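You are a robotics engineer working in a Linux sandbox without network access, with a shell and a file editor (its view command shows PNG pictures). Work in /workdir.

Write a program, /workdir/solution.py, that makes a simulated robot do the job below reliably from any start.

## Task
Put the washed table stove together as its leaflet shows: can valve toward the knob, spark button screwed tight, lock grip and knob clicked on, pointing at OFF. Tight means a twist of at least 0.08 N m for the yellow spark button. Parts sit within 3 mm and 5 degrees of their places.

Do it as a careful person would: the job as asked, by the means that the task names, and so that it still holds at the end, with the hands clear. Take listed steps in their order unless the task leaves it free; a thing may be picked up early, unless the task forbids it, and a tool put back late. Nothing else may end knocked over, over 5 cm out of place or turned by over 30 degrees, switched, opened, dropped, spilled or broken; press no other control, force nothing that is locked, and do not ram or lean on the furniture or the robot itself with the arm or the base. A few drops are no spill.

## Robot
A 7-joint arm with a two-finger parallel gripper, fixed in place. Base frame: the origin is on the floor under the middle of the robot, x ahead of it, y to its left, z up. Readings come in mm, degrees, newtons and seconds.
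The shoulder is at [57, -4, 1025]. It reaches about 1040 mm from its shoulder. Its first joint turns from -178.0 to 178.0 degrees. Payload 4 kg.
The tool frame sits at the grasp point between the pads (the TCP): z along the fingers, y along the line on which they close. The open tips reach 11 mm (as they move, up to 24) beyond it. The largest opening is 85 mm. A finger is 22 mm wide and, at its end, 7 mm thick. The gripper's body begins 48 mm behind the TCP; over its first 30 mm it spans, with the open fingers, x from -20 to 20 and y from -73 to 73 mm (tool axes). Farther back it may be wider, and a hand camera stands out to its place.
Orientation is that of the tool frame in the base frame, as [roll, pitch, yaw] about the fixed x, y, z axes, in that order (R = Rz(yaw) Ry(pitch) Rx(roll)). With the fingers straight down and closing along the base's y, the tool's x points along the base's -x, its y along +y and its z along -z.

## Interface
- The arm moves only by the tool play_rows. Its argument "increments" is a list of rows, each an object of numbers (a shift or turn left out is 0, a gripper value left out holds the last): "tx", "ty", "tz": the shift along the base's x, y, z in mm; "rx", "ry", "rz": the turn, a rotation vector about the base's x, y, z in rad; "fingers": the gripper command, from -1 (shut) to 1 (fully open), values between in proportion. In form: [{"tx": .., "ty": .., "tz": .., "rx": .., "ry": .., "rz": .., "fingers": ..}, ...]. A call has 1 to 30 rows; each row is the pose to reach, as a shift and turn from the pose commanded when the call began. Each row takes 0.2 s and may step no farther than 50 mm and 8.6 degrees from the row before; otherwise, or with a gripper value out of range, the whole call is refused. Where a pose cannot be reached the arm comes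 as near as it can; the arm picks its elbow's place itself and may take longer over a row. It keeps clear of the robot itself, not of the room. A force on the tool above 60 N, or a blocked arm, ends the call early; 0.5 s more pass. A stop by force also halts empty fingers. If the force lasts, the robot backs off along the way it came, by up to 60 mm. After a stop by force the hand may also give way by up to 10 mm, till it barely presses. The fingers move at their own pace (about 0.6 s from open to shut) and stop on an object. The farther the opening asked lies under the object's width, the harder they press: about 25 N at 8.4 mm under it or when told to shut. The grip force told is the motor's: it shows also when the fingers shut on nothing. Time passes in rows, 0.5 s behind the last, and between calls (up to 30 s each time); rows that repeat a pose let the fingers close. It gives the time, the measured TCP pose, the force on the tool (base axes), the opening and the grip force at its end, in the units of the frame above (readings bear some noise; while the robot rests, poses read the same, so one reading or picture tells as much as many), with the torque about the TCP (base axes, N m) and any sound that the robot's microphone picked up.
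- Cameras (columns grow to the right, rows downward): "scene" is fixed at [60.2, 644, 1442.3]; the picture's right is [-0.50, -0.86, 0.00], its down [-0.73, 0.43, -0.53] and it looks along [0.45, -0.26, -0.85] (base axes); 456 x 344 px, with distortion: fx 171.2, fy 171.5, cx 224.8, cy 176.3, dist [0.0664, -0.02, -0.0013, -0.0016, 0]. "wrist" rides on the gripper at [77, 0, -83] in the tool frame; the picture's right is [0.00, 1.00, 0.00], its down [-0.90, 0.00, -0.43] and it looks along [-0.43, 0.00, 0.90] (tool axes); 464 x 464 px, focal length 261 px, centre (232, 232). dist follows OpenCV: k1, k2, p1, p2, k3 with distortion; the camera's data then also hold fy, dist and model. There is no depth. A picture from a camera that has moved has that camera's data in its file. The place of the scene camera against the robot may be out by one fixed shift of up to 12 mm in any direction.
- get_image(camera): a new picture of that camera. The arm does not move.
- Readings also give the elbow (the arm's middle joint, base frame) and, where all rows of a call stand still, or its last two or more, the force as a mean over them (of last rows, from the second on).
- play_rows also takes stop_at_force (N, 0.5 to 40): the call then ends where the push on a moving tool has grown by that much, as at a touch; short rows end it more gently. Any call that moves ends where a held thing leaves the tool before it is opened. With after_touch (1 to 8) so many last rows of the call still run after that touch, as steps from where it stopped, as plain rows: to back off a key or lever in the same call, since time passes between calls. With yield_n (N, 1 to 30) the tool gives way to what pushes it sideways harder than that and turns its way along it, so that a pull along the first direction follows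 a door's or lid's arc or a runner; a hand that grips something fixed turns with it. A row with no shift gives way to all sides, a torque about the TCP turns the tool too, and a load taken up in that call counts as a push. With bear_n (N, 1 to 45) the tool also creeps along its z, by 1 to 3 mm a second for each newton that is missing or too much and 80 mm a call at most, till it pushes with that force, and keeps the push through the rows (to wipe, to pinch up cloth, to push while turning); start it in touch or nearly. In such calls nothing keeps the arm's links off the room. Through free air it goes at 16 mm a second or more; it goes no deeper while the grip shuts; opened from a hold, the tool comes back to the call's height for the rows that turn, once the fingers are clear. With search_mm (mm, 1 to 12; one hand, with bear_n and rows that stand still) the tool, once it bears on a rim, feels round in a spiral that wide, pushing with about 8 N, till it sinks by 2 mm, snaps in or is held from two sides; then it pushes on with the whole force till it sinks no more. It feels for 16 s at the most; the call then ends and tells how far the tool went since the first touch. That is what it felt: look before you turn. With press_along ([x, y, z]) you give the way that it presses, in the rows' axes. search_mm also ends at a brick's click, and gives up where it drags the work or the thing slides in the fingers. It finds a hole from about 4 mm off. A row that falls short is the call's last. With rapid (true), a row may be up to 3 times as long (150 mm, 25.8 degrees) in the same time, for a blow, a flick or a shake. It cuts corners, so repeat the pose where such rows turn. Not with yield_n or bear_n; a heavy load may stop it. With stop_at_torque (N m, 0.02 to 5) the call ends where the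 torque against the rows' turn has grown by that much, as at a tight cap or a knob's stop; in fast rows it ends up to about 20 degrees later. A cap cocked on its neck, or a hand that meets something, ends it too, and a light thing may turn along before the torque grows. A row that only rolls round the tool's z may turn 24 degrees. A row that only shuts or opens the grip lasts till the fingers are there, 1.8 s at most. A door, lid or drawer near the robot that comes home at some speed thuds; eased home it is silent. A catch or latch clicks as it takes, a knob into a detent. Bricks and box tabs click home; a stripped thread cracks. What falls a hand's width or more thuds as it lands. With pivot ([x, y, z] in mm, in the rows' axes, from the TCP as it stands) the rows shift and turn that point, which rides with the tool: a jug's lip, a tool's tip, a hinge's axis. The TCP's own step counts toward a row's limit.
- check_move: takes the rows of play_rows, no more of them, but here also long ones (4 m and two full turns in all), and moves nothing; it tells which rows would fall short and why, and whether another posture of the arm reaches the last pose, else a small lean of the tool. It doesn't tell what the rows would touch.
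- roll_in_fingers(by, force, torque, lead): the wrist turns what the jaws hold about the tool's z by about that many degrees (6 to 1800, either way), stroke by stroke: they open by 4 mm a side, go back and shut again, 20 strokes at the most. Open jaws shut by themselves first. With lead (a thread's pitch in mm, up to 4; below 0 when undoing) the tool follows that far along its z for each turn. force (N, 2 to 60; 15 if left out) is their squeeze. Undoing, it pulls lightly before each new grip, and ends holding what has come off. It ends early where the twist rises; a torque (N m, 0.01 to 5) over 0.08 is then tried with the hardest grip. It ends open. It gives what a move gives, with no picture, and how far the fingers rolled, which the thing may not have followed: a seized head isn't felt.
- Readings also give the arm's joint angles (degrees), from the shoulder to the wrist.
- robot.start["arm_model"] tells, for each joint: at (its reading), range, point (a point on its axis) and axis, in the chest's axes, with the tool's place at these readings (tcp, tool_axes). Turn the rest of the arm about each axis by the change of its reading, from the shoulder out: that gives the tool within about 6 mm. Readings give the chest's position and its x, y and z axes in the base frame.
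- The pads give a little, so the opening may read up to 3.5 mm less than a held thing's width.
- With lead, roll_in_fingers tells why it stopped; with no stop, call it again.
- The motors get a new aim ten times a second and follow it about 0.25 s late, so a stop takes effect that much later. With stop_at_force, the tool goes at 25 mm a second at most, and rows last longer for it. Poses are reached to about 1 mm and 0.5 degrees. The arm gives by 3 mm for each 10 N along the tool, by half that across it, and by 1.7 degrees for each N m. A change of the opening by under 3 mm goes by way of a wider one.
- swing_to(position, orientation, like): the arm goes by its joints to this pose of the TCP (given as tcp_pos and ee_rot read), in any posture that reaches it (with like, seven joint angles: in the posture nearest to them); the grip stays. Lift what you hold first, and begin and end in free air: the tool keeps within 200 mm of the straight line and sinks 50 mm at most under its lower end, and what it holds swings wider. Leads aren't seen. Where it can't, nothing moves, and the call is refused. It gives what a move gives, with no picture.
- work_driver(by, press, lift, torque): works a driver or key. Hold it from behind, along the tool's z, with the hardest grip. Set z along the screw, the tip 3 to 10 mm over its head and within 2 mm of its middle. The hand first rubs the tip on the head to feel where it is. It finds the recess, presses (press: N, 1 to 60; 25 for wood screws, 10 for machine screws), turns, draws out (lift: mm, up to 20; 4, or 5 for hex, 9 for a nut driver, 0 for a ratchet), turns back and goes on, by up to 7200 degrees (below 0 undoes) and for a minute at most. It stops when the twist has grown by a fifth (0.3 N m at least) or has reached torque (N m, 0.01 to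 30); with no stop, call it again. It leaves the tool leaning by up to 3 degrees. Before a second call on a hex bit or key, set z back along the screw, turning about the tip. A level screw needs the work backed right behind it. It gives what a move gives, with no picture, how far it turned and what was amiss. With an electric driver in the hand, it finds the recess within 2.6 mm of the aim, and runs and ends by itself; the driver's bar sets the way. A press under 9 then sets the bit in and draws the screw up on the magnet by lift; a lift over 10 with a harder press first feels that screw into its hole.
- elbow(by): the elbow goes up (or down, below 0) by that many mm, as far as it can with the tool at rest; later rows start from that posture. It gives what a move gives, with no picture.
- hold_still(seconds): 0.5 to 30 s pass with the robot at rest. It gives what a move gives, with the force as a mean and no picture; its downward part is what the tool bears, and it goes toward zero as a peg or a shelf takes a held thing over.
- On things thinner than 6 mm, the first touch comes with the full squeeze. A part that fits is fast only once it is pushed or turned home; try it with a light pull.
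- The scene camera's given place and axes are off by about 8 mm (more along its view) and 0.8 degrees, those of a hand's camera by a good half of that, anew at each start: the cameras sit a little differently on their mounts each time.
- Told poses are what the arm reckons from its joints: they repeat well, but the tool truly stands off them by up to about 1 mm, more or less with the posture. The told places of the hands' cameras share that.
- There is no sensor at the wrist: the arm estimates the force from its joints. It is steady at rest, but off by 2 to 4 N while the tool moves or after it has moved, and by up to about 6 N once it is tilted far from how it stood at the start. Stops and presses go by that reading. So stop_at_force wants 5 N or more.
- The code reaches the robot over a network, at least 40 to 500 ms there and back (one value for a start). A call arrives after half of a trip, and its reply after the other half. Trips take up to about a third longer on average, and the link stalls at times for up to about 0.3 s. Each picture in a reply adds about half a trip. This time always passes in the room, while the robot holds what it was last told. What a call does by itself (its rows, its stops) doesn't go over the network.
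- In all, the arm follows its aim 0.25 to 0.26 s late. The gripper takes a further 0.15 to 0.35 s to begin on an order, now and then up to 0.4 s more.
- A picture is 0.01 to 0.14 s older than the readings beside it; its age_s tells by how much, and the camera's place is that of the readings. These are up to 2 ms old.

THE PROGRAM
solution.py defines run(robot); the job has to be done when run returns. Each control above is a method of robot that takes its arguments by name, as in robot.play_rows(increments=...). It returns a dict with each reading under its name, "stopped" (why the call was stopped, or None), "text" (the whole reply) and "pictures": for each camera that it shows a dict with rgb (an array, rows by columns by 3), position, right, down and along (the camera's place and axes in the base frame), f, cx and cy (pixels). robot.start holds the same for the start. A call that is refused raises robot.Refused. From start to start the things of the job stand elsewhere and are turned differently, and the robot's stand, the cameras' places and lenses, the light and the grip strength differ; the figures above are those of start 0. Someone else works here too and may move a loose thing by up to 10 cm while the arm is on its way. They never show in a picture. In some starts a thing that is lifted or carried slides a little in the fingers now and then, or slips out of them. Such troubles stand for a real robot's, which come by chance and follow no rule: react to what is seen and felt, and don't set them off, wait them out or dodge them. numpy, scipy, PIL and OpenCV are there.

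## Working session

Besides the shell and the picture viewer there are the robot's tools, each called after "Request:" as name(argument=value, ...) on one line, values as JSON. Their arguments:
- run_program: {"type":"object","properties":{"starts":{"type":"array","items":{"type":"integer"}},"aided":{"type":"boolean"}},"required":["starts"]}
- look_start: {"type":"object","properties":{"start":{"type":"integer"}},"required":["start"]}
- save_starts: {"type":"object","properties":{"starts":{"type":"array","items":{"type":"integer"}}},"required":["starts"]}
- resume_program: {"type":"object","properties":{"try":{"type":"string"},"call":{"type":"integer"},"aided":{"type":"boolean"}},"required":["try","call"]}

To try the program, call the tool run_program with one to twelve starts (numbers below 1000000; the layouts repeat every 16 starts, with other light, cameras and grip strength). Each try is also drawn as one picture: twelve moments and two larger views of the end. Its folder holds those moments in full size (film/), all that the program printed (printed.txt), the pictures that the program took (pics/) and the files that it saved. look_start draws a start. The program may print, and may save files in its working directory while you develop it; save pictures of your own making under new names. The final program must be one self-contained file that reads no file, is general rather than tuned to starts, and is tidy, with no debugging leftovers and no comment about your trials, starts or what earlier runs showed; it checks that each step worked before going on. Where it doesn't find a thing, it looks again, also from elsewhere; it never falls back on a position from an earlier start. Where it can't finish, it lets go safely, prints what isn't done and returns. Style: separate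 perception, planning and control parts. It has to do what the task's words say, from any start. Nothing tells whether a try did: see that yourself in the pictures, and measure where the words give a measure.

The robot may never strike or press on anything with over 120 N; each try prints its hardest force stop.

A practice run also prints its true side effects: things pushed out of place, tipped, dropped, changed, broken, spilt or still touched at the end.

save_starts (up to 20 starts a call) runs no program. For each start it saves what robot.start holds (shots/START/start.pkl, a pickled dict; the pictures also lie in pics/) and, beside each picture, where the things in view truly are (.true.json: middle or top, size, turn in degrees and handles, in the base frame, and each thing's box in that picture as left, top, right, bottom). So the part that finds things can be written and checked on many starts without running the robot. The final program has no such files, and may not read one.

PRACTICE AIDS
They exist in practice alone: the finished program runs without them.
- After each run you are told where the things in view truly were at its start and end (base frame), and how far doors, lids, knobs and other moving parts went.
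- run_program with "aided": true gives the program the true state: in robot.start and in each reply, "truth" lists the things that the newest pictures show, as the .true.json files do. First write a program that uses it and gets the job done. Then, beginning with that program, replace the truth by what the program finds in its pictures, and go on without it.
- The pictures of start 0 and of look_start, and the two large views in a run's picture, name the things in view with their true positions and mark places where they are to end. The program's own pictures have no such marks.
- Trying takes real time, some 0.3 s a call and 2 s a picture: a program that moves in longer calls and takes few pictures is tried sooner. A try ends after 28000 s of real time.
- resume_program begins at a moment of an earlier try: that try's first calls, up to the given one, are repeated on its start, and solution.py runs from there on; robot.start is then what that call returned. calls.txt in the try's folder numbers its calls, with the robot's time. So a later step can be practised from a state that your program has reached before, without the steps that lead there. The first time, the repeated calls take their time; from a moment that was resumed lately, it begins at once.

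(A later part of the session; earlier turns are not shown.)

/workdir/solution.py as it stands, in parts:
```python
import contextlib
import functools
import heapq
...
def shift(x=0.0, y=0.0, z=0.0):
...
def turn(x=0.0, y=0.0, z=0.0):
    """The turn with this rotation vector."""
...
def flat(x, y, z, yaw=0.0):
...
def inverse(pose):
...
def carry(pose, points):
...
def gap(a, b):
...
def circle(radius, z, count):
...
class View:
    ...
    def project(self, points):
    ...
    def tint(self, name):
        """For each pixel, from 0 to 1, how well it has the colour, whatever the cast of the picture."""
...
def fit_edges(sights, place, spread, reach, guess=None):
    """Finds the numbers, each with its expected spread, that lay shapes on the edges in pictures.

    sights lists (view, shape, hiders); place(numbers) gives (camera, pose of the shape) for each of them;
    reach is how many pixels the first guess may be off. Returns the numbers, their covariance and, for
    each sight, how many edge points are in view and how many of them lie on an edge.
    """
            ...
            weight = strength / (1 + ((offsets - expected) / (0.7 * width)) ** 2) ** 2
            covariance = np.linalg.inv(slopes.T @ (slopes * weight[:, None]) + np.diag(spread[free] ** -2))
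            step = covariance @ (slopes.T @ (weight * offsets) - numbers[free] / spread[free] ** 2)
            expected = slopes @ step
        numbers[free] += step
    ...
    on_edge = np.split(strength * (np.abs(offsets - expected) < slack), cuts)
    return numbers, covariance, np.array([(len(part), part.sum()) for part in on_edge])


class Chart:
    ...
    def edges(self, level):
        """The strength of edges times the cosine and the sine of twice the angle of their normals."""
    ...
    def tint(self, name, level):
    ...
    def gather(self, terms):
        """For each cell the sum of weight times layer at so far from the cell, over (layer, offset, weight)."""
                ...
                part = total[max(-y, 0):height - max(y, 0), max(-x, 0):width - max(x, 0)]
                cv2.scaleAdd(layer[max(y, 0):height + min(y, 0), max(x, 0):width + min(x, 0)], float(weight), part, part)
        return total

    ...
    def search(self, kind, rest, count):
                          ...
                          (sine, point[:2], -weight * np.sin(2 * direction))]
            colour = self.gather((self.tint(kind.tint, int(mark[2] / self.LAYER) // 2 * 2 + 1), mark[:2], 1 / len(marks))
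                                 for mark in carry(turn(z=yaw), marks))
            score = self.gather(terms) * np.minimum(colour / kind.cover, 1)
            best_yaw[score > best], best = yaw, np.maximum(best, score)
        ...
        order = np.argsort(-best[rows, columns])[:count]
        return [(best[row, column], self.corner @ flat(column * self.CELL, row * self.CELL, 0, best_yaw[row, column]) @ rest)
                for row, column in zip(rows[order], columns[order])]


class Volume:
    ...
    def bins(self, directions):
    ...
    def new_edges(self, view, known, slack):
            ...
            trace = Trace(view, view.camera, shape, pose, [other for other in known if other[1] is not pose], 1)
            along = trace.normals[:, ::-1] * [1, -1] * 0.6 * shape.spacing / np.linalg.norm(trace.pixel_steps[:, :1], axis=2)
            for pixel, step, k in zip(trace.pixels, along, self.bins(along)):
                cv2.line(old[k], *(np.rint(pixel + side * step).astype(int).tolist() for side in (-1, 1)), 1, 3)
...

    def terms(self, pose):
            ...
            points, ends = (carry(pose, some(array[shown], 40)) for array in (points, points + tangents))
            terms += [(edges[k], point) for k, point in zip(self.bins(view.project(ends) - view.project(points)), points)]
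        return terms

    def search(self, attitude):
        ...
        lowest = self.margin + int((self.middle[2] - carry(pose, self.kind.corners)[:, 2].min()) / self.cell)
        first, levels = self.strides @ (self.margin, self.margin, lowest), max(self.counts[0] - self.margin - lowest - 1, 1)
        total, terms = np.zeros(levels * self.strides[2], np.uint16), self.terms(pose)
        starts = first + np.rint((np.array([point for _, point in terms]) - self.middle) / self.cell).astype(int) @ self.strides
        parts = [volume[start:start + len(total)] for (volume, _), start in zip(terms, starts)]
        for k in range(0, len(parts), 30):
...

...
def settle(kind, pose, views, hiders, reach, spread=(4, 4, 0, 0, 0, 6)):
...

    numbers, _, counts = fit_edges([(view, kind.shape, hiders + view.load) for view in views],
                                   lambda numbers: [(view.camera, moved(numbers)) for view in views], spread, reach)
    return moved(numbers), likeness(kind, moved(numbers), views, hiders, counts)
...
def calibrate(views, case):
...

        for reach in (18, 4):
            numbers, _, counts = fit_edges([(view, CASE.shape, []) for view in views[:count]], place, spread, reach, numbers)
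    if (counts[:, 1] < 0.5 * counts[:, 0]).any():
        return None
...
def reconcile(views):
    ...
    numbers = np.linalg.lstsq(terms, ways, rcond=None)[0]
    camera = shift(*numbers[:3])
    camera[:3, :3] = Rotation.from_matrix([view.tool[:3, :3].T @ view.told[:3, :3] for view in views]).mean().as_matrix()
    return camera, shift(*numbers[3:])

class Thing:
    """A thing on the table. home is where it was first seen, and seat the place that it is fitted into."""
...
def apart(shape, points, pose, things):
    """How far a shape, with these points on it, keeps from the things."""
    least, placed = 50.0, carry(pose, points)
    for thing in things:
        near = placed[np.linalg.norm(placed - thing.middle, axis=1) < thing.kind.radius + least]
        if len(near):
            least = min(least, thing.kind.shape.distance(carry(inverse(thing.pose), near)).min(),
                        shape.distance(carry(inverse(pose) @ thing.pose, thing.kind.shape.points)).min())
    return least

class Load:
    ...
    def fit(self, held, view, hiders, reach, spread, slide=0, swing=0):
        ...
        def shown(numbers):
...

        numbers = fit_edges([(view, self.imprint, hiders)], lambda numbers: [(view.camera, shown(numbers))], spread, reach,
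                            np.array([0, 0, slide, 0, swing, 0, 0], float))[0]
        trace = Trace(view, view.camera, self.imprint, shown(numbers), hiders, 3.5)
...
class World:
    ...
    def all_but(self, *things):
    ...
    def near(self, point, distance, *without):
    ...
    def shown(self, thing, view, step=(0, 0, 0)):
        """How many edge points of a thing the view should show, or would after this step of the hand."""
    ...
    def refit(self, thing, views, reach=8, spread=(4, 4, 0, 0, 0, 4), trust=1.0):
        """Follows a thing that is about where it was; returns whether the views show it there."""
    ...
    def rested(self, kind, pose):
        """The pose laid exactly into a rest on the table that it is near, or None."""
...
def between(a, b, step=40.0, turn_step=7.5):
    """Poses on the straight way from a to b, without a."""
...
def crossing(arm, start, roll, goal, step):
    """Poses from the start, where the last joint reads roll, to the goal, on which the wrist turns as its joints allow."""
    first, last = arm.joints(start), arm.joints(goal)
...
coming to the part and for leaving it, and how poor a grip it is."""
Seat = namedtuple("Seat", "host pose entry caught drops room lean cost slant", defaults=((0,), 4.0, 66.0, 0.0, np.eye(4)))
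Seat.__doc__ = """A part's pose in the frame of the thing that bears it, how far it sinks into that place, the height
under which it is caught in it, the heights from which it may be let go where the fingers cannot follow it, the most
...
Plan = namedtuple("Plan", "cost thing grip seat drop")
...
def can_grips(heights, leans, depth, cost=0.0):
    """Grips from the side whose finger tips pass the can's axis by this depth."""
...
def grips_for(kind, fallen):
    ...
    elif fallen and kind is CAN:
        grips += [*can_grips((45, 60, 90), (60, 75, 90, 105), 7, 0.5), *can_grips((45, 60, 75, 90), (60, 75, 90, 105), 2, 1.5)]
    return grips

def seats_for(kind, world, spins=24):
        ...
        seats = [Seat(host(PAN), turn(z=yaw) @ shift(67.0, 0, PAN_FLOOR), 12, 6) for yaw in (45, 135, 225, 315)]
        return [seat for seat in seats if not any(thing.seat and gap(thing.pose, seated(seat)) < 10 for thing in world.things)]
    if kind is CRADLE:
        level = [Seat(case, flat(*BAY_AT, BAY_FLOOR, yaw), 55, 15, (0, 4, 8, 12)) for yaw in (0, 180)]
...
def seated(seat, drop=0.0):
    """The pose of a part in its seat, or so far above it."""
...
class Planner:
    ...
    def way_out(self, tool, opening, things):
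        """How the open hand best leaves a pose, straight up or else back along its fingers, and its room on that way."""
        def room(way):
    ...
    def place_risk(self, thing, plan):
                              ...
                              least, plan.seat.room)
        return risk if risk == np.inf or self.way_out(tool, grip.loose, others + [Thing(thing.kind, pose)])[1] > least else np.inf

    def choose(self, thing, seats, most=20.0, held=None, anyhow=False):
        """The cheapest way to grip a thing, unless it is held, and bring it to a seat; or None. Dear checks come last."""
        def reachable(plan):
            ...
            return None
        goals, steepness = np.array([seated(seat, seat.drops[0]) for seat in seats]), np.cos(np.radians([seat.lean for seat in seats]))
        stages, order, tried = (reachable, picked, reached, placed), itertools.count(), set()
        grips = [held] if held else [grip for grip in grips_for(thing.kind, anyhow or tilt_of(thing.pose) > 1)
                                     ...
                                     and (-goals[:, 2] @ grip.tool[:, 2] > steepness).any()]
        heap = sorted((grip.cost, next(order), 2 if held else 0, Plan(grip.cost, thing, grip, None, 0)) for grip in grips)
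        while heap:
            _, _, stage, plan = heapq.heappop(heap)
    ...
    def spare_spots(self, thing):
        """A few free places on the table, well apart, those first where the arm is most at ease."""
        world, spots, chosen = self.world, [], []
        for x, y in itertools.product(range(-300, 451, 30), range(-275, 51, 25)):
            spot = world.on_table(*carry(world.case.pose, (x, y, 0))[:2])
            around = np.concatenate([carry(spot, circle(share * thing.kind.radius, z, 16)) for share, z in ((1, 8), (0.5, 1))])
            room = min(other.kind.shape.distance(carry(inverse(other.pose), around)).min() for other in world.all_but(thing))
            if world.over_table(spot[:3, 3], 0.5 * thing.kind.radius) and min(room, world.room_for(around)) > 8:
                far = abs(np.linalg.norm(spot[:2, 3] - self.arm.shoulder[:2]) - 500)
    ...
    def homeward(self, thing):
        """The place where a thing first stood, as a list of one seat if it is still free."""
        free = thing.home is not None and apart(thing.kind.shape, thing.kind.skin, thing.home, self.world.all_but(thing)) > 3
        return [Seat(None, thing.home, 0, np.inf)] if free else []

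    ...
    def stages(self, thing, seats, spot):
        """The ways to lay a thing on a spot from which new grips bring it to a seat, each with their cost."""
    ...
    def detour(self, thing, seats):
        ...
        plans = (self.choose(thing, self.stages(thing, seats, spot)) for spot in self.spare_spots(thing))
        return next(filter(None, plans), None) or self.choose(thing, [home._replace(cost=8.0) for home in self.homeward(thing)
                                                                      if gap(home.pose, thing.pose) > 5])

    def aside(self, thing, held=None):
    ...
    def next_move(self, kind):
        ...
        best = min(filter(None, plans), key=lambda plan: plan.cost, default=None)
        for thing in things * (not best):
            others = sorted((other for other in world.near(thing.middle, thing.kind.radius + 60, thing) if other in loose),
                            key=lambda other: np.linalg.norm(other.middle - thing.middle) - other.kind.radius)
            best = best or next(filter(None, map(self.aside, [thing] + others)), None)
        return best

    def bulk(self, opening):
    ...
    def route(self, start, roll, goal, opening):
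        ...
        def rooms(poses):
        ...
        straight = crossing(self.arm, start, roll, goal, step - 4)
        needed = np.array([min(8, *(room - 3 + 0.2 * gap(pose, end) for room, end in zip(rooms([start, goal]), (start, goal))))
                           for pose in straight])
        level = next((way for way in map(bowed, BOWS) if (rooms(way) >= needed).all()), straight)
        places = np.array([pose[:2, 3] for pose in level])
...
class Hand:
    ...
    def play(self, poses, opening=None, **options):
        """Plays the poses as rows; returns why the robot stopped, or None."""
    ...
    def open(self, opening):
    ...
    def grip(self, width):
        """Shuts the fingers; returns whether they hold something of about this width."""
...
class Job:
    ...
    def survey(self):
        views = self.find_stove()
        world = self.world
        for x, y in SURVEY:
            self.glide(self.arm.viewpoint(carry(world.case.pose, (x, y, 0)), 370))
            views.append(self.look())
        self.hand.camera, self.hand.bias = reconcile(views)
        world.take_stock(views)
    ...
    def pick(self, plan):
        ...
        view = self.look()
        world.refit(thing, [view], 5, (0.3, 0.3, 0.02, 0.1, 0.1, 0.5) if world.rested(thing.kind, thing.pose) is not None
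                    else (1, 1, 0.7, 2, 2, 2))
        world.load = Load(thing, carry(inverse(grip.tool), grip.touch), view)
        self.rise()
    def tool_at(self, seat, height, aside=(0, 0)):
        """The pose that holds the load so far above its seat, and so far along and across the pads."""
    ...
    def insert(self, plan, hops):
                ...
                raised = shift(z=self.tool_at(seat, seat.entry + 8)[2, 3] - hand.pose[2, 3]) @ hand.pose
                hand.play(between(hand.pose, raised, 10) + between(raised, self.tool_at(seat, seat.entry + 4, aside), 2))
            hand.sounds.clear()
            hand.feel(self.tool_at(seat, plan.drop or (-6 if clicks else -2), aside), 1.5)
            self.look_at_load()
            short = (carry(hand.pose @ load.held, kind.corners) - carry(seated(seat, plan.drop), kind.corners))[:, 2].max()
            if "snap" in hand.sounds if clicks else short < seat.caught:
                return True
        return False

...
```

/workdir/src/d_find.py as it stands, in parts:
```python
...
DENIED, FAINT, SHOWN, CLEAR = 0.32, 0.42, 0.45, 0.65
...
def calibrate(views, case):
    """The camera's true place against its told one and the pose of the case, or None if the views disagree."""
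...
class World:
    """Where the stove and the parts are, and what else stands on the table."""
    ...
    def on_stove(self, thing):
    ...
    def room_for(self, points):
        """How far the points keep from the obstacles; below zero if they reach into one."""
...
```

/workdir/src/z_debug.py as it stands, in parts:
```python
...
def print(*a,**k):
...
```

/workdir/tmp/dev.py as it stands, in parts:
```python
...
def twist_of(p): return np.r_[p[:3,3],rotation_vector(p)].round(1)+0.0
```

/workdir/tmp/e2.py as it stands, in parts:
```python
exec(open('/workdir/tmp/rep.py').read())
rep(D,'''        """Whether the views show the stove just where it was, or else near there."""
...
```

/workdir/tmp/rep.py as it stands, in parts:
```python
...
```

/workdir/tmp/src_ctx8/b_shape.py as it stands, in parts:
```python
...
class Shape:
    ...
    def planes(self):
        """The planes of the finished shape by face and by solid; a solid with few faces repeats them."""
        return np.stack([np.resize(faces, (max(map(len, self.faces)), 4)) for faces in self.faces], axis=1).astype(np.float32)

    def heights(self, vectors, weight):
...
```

```bash
cd /workdir && sed -n 1,30p src/b_shape.py && cat > tmp/e3.py <<'E'
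exec(open('/workdir/tmp/rep.py').read())
rep(A,'import contextlib\n','''"""Puts the table stove together as its leaflet shows.

Perception   lays edge models of the stove and its parts over the pictures of the hand's camera (View, World, Load).
Planning     chooses grips, seats and ways that the arm can reach and that keep clear of everything (Arm, Planner).
Control      fits one part after the other with guarded moves, and checks each step (Hand, Job).
"""
import contextlib
''')
rep(B,"        return np.stack([np.resize(faces, (max(map(len, self.faces)), 4)) for faces in self.faces], axis=1).astype(np.float32)\n",
"        most = max(map(len, self.faces))\n        return np.stack([np.resize(faces, (most, 4)) for faces in self.faces], axis=1).astype(np.float32)\n")
rep(D,"                cv2.scaleAdd(layer[max(y, 0):height + min(y, 0), max(x, 0):width + min(x, 0)], float(weight), part, part)\n",
"                shifted = layer[max(y, 0):height + min(y, 0), max(x, 0):width + min(x, 0)]\n                cv2.scaleAdd(shifted, float(weight), part, part)\n")
rep(D,'''            colour = self.gather((self.tint(kind.tint, int(mark[2] / self.LAYER) // 2 * 2 + 1), mark[:2], 1 / len(marks))
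                                 for mark in carry(turn(z=yaw), marks))
''','''            colour = self.gather((self.tint(kind.tint, int(z / self.LAYER) // 2 * 2 + 1), (x, y), 1 / len(marks))
                                 for x, y, z in carry(turn(z=yaw), marks))
''')
rep(D,'''        return [(best[row, column], self.corner @ flat(column * self.CELL, row * self.CELL, 0, best_yaw[row, column]) @ rest)
                for row, column in zip(rows[order], columns[order])]
''','''        return [(best[y, x], self.corner @ flat(x * self.CELL, y * self.CELL, 0, best_yaw[y, x]) @ rest)
                for y, x in zip(rows[order], columns[order])]
''')
rep(D,"            along = trace.normals[:, ::-1] * [1, -1] * 0.6 * shape.spacing / np.linalg.norm(trace.pixel_steps[:, :1], axis=2)\n",
"            lengths = 0.6 * shape.spacing / np.linalg.norm(trace.pixel_steps[:, :1], axis=2)\n            along = trace.normals[:, ::-1] * [1, -1] * lengths\n")
rep(D,"            terms += [(edges[k], point) for k, point in zip(self.bins(view.project(ends) - view.project(points)), points)]\n",
"            bins = self.bins(view.project(ends) - view.project(points))\n            terms += [(edges[k], point) for k, point in zip(bins, points)]\n")
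rep(D,"        first, levels = self.strides @ (self.margin, self.margin, lowest), max(self.counts[0] - self.margin - lowest - 1, 1)\n",
"        levels = max(self.counts[0] - self.margin - lowest - 1, 1)\n")
rep(D,"        starts = first + np.rint((np.array([point for _, point in terms]) - self.middle) / self.cell).astype(int) @ self.strides\n",
"        cells = np.rint((np.array([point for _, point in terms]) - self.middle) / self.cell).astype(int)\n        starts = (cells + (self.margin, self.margin, lowest)) @ self.strides\n")
rep(D,'''        for reach in (18, 4):
            numbers, _, counts = fit_edges([(view, CASE.shape, []) for view in views[:count]], place, spread, reach, numbers)
''','''        sights = [(view, CASE.shape, []) for view in views[:count]]
        for reach in (18, 4):
            numbers, counts = fit_edges(sights, place, spread, reach, numbers)
''')
rep(D,'''    numbers, _, counts = fit_edges([(view, kind.shape, hiders + view.load) for view in views],
                                   lambda numbers''','''    numbers, counts = fit_edges([(view, kind.shape, hiders + view.load) for view in views],
                                lambda numbers''')
rep(C,"    return numbers, covariance, np.array(","    return numbers, np.array(")
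rep(C,'''Returns the numbers, their covariance and, for
    each sight, how many edge points are in view and how many of them lie on an edge.''','''Returns the numbers and, for each sight,
    how many edge points are in view and how many of them lie on an edge.''')
rep(C,'''            covariance = np.linalg.inv(slopes.T @ (slopes * weight[:, None]) + np.diag(spread[free] ** -2))
            step = covariance @ (slopes.T @ (weight * offsets) - numbers[free] / spread[free] ** 2)
''','''            step = np.linalg.solve(slopes.T @ (slopes * weight[:, None]) + np.diag(spread[free] ** -2),
                                   slopes.T @ (weight * offsets) - numbers[free] / spread[free] ** 2)
''')
rep(D,'''    camera = shift(*numbers[:3])
    camera[:3, :3] = Rotation.from_matrix([view.tool[:3, :3].T @ view.told[:3, :3] for view in views]).mean().as_matrix()
''','''    camera, turns = shift(*numbers[:3]), [view.tool[:3, :3].T @ view.told[:3, :3] for view in views]
    camera[:3, :3] = Rotation.from_matrix(turns).mean().as_matrix()
''')
rep(D,'''        numbers = fit_edges([(view, self.imprint, hiders)], lambda numbers: [(view.camera, shown(numbers))], spread, reach,
                            np.array(''','''        numbers = fit_edges([(view, self.imprint, hiders)], lambda numbers: [(view.camera, shown(numbers))],
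                            spread, reach, np.array(''')
rep(E_,'"""Poses from the start, where the last joint reads roll, to the goal, on which the wrist turns as its joints allow."""','"""Poses from the start, where the last joint reads roll, to the goal, turning as the wrist\'s joints allow."""')
rep(F,'''Seat = namedtuple("Seat", "host pose entry caught drops room lean cost slant", defaults=''','''Seat = namedtuple("Seat", "host pose entry caught drops room lean cost slant",
                  defaults=''')
rep(F,"*can_grips((45, 60, 90), (60, 75, 90, 105), 7, 0.5), *can_grips(","*can_grips((45, 60, 90), (60, 75, 90, 105), 7, 0.5),\n                  *can_grips(")
rep(F,"        return [seat for seat in seats if not any(thing.seat and gap(thing.pose, seated(seat)) < 10 for thing in world.things)]\n",
"        fitted = [thing.pose for thing in world.things if thing.seat]\n        return [seat for seat in seats if all(gap(pose, seated(seat)) > 10 for pose in fitted)]\n")
rep(F,'"""How the open hand best leaves a pose, straight up or else back along its fingers, and its room on that way."""','"""How the open hand best leaves a pose, straight up or back along its fingers, and its room on that way."""')
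rep(F,"        return risk if risk == np.inf or self.way_out(tool, grip.loose, others + [Thing(thing.kind, pose)])[1] > least else np.inf\n",
"        if risk < np.inf and self.way_out(tool, grip.loose, others + [Thing(thing.kind, pose)])[1] <= least:\n            return np.inf\n        return risk\n")
rep(F,'"""The cheapest way to grip a thing, unless it is held, and bring it to a seat; or None. Dear checks come last."""',
'''"""The cheapest way to grip a thing, unless it is held, and to bring it to one of the seats; or None.

        A best-first search: each stage adds to the cost of a plan, and the stages that take longest come last.
        """''')
rep(F,"        goals, steepness = np.array([seated(seat, seat.drops[0]) for seat in seats]), np.cos(np.radians([seat.lean for seat in seats]))\n",
"        goals = np.array([seated(seat, seat.drops[0]) for seat in seats])\n        steepness = np.cos(np.radians([seat.lean for seat in seats]))\n")
rep(F,"        heap = sorted((grip.cost, next(order), 2 if held else 0, Plan(grip.cost, thing, grip, None, 0)) for grip in grips)\n",
"        first = stages.index(reached) if held else 0\n        heap = sorted((grip.cost, next(order), first, Plan(grip.cost, thing, grip, None, 0)) for grip in grips)\n")
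rep(F,'''        world, spots, chosen = self.world, [], []
''','''        world, others, spots, chosen = self.world, self.world.all_but(thing), [], []
        outline = np.r_[circle(thing.kind.radius, 8, 16), circle(thing.kind.radius / 2, 1, 16)]
''')
rep(F,'''            around = np.concatenate([carry(spot, circle(share * thing.kind.radius, z, 16)) for share, z in ((1, 8), (0.5, 1))])
            room = min(other.kind.shape.distance(carry(inverse(other.pose), around)).min() for other in world.all_but(thing))
''','''            around = carry(spot, outline)
            room = min(other.kind.shape.distance(carry(inverse(other.pose), around)).min() for other in others)
''')
rep(F,"        free = thing.home is not None and apart(thing.kind.shape, thing.kind.skin, thing.home, self.world.all_but(thing)) > 3\n",
"        kind, others = thing.kind, self.world.all_but(thing)\n        free = thing.home is not None and apart(kind.shape, kind.skin, thing.home, others) > 3\n")
rep(F,'''        return next(filter(None, plans), None) or self.choose(thing, [home._replace(cost=8.0) for home in self.homeward(thing)
                                                                      if gap(home.pose, thing.pose) > 5])
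''','''        homes = [home._replace(cost=8.0) for home in self.homeward(thing) if gap(home.pose, thing.pose) > 5]
        return next(filter(None, plans), None) or self.choose(thing, homes)
''')
rep(F,'''        world = self.world
        return sorted((thing for thing in world.all_but(world.case) if thing.kind is not kind and world.on_stove(thing)
                       and (not thing.seat or kind is RING and thing.kind is SUPPORT)), key=lambda thing: bool(thing.seat))
''','''        world = self.world
        others = [thing for thing in world.all_but(world.case) if thing.kind is not kind and world.on_stove(thing)]
        strays = [thing for thing in others if not thing.seat]
        return strays + [thing for thing in others if thing.seat and (kind, thing.kind) == (RING, SUPPORT)]
''')
rep(F,'''        for thing in things * (not best):
            others = sorted((other for other in world.near(thing.middle, thing.kind.radius + 60, thing) if other in loose),
                            key=lambda other: np.linalg.norm(other.middle - thing.middle) - other.kind.radius)
            best = best or next(filter(None, map(self.aside, [thing] + others)), None)
        return best
''','''        for thing in things:
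            others = [other for other in world.near(thing.middle, thing.kind.radius + 60, thing) if other in loose]
            others.sort(key=lambda other: np.linalg.norm(other.middle - thing.middle) - other.kind.radius)
            best = best or next(filter(None, map(self.aside, [thing] + others)), None)
        return best
''')
rep(F,'''        needed = np.array([min(8, *(room - 3 + 0.2 * gap(pose, end) for room, end in zip(rooms([start, goal]), (start, goal))))
                           for pose in straight])
''','''        ends = list(zip((start, goal), rooms([start, goal])))
        needed = np.array([min(8, *(room - 3 + 0.2 * gap(pose, end) for end, room in ends)) for pose in straight])
''')
rep(H,'''        world.refit(thing, [view], 5, (0.3, 0.3, 0.02, 0.1, 0.1, 0.5) if world.rested(thing.kind, thing.pose) is not None
                    else (1, 1, 0.7, 2, 2, 2))
''','''        resting = world.rested(thing.kind, thing.pose) is not None
        world.refit(thing, [view], 5, (0.3, 0.3, 0.02, 0.1, 0.1, 0.5) if resting else (1, 1, 0.7, 2, 2, 2))
''')
rep(H,'''                hand.play(between(hand.pose, raised, 10) + between(raised, self.tool_at(seat, seat.entry + 4, aside), 2))
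''','''                over = self.tool_at(seat, seat.entry + 4, aside)
                hand.play(between(hand.pose, raised, 10) + between(raised, over, 2))
''')
rep(H,'''            short = (carry(hand.pose @ load.held, kind.corners) - carry(seated(seat, plan.drop), kind.corners))[:, 2].max()
            if "snap" in hand.sounds if clicks else short < seat.caught:
                return True
''','''            left = carry(hand.pose @ load.held, kind.corners) - carry(seated(seat, plan.drop), kind.corners)
            if ("snap" in hand.sounds) if clicks else left[:, 2].max() < seat.caught:
                return True
''')
E
python tmp/e3.py; awk 'length>120{print FILENAME":"FNR": "$0}' src/[a-x]_*.py | sed 's/src.//' | cut -c1-175; grep -n "fit_edges" src/* tmp/dev2.py | cut -c1-120; python mk.py dev && python /tmp/smoke.py | tail -5; python -m pyflakes solution.py 2>&1 | head
```

```text
# ======================================================================================
# Models of the hand, the stove and its parts. Each part stands on z = 0 of its own frame.
# ======================================================================================

class Shape:
    """A rigid thing: convex solids, the edges that a picture shows, and round walls with an outline."""

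    def __init__(self, spacing=3.0):
        self.spacing = spacing
        self.points, self.tangents = np.zeros((0, 3)), np.zeros((0, 3))
        self.corners, self.faces, self.barrels = [], [], []

    def solid(self, corners):
        self.corners.append(np.asarray(corners, float))
        self.faces.append(np.unique(ConvexHull(corners).equations.round(5), axis=0))
        return self

    def planes(self):
        """The planes of the finished shape by face and by solid; a solid with few faces repeats them."""
        return np.stack([np.resize(faces, (max(map(len, self.faces)), 4)) for faces in self.faces], axis=1).astype(np.float32)

    def heights(self, vectors, weight):
        """How far points (weight 1) lie over each plane, or how much ways (weight 0) rise over it."""
        columns = np.c_[vectors, np.full(len(vectors), weight)].T.astype(np.float32)
        return (self.planes.reshape(-1, 4) @ columns).reshape(*self.planes.shape[:2], len(vectors))

    def line(self, a, b):
src/c_see.py:164:def fit_edges(sights, place, spread, reach, guess=None):
src/d_find.py:218:    numbers, counts = fit_edges([(view, kind.shape, hiders + view.load) for view in views],
src/d_find.py:278:            numbers, counts = fit_edges(sights, place, spread, reach, numbers)
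src/d_find.py:340:        numbers = fit_edges([(view, self.imprint, hiders)], lambda numbers: [(view.camera, shown(numbe
2338 lines
 #151 play_21 t=0 z=1032.2 F=[0. 0. 0.] w=85.3/0.1 q3=2 q7=122  {'arm_model': "{'at': [60.24, 24.18, 2.36, 78.07, -0.99, 77.75, 122.13], 'range': [[-175.0, 175.0], [-126.0, 126.0], [-175.0, 175.0], [2.0, 145.0], [-175.0, 175.0], [-117.0, 117.0], [-175.0, 175.0]], 'point': [[60.0"}
drip pan: the arm fell short
FAILED the drip pan could not be fitted
end: cpu 45 wall 28 rss 334
python3.13: No module named pyflakes
```

```bash
cd /workdir && cat > tmp/t53.py <<'E'
exec(open('/workdir/tmp/dev2.py').read())
for name in sys.argv[1:]:
    R=Run(name); calls=[s['call'] for s in R.S if s['camera']=='wrist'][:15]
    W0=R.world(calls[5]); rough=World(W0.mount,W0.case.pose); V=[R.view(c,rough) for c in calls]
    t=time.process_time(); showing=[v for v in V if rough.shown(rough.case,v)>150]
    got=[]; _f=fit_edges
    def fit_edges(*a): 
        r=_f(*a); got.append(r[1]); return r
    c=calibrate(showing,rough.case.pose); fit_edges=_f
    print(name,len(showing),f'{time.process_time()-t:.1f}s',c and (r2(twist_of(inverse(W0.mount)@c[0])),r2(twist_of(inverse(W0.case.pose)@c[1]))),'min like',round(float((got[-1][:,1]/got[-1][:,0]).min()),2))
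    if name=='021_start64':
        W=R.world(R.calls[60]); print([ (p,round(float(W.room_for([carry(W.case.pose,p)])),1)) for p in ((48,166,26),(66,175,24),(74,199,27),(40,222,36),(0,130,10),(333,-273,22))])
E
export OMP_NUM_THREADS=1; (timeout 550 python tmp/t53.py 021_start64 021_start61 020_start52 020_start53 020_start58 019_start33 019_start44 019_start46 020_start51 020_start55 & timeout 550 python tmp/t53.py 020_start59 021_start62 021_start71 021_start67 020_start49 021_start63 020_start48 020_start56 021_start65 021_start68; wait)
```

```text
021_start64 10 4.4s ([-0.12, -0.01, 0.08, 0.02, 0.02, -0.16], [0.0, 0.09, -0.14, 0.0, 0.0, 0.14]) min like 0.83
[((48, 166, 26), -28.0), ((66, 175, 24), -24.0), ((74, 199, 27), 3.0), ((40, 222, 36), -25.0), ((0, 130, 10), 6.0), ((333, -273, 22), 84.0)]
021_start61 10 4.4s ([-0.26, 0.15, -0.01, 0.03, 0.07, -0.09], [-0.01, 0.01, -0.02, 0.0, 0.0, 0.06]) min like 0.83
020_start52 12 6.5s ([-0.06, -0.2, 0.12, -0.01, 0.02, -0.06], [-0.01, 0.1, -0.17, 0.0, 0.0, 0.06]) min like 0.61
020_start53 11 5.5s ([-0.08, 0.11, -0.04, 0.02, 0.02, -0.08], [0.0, 0.03, 0.03, 0.0, 0.0, 0.07]) min like 0.84
020_start58 10 4.6s ([-0.02, -0.16, 0.04, -0.02, 0.01, -0.15], [-0.06, 0.09, -0.09, 0.0, 0.0, 0.15]) min like 0.81
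019_start33 11 5.3s ([-0.22, -0.03, 0.2, 0.03, 0.06, -0.2], [0.0, 0.18, -0.2, 0.0, 0.0, 0.18]) min like 0.82
019_start44 10 4.3s ([0.27, -0.12, 0.13, 0.01, -0.05, 0.03], [-0.06, 0.07, -0.22, 0.0, 0.0, -0.03]) min like 0.81
019_start46 12 6.0s ([0.03, -0.13, -0.06, -0.05, 0.01, 0.03], [-0.04, 0.01, 0.14, 0.0, 0.0, -0.04]) min like 0.8
020_start51 10 4.4s ([0.06, -0.02, 0.14, 0.01, -0.01, 0.06], [-0.08, 0.15, -0.13, 0.0, 0.0, -0.08]) min like 0.81
020_start55 11 5.4s ([-0.08, -0.2, 0.22, 0.01, 0.02, 0.02], [-0.02, 0.1, -0.31, 0.0, 0.0, -0.02]) min like 0.79
020_start59 10 4.6s ([0.19, 0.0, 0.09, 0.01, -0.03, 0.0], [-0.06, 0.08, -0.05, 0.0, 0.0, -0.01]) min like 0.82
021_start62 12 6.3s ([0.03, -0.0, 0.03, 0.01, 0.01, 0.09], [-0.05, -0.01, -0.07, 0.0, 0.0, -0.1]) min like 0.86
021_start71 11 5.6s ([-0.21, 0.2, 0.0, 0.04, 0.05, -0.14], [-0.04, 0.03, -0.05, 0.0, 0.0, 0.14]) min like 0.77
021_start67 12 6.3s ([-0.33, -0.22, 0.23, -0.01, 0.05, -0.39], [0.06, 0.33, -0.16, 0.0, 0.0, 0.36]) min like 0.62
020_start49 11 5.6s ([0.01, -0.17, 0.23, 0.01, 0.0, -0.05], [-0.01, 0.18, -0.2, 0.0, 0.0, 0.05]) min like 0.6
021_start63 11 5.2s ([-0.25, 0.11, 0.09, 0.05, 0.07, -0.23], [-0.03, 0.09, -0.19, 0.0, 0.0, 0.2]) min like 0.82
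020_start48 10 4.3s ([-0.04, -0.21, -0.03, -0.07, 0.02, -0.17], [-0.01, 0.12, 0.14, 0.0, 0.0, 0.16]) min like 0.71
020_start56 10 4.7s ([0.05, -0.04, 0.04, 0.01, 0.01, -0.02], [-0.03, 0.05, -0.11, 0.0, 0.0, 0.02]) min like 0.87
021_start65 11 5.2s ([-0.15, -0.01, 0.05, 0.0, 0.04, -0.14], [-0.06, 0.08, -0.08, 0.0, 0.0, 0.12]) min like 0.79
021_start68 10 4.5s ([0.03, -0.07, 0.19, 0.02, 0.01, -0.0], [-0.06, 0.08, -0.2, 0.0, 0.0, -0.0]) min like 0.85
```

```bash
cd /workdir && python mk.py dev
```

```text
2338 lines
```

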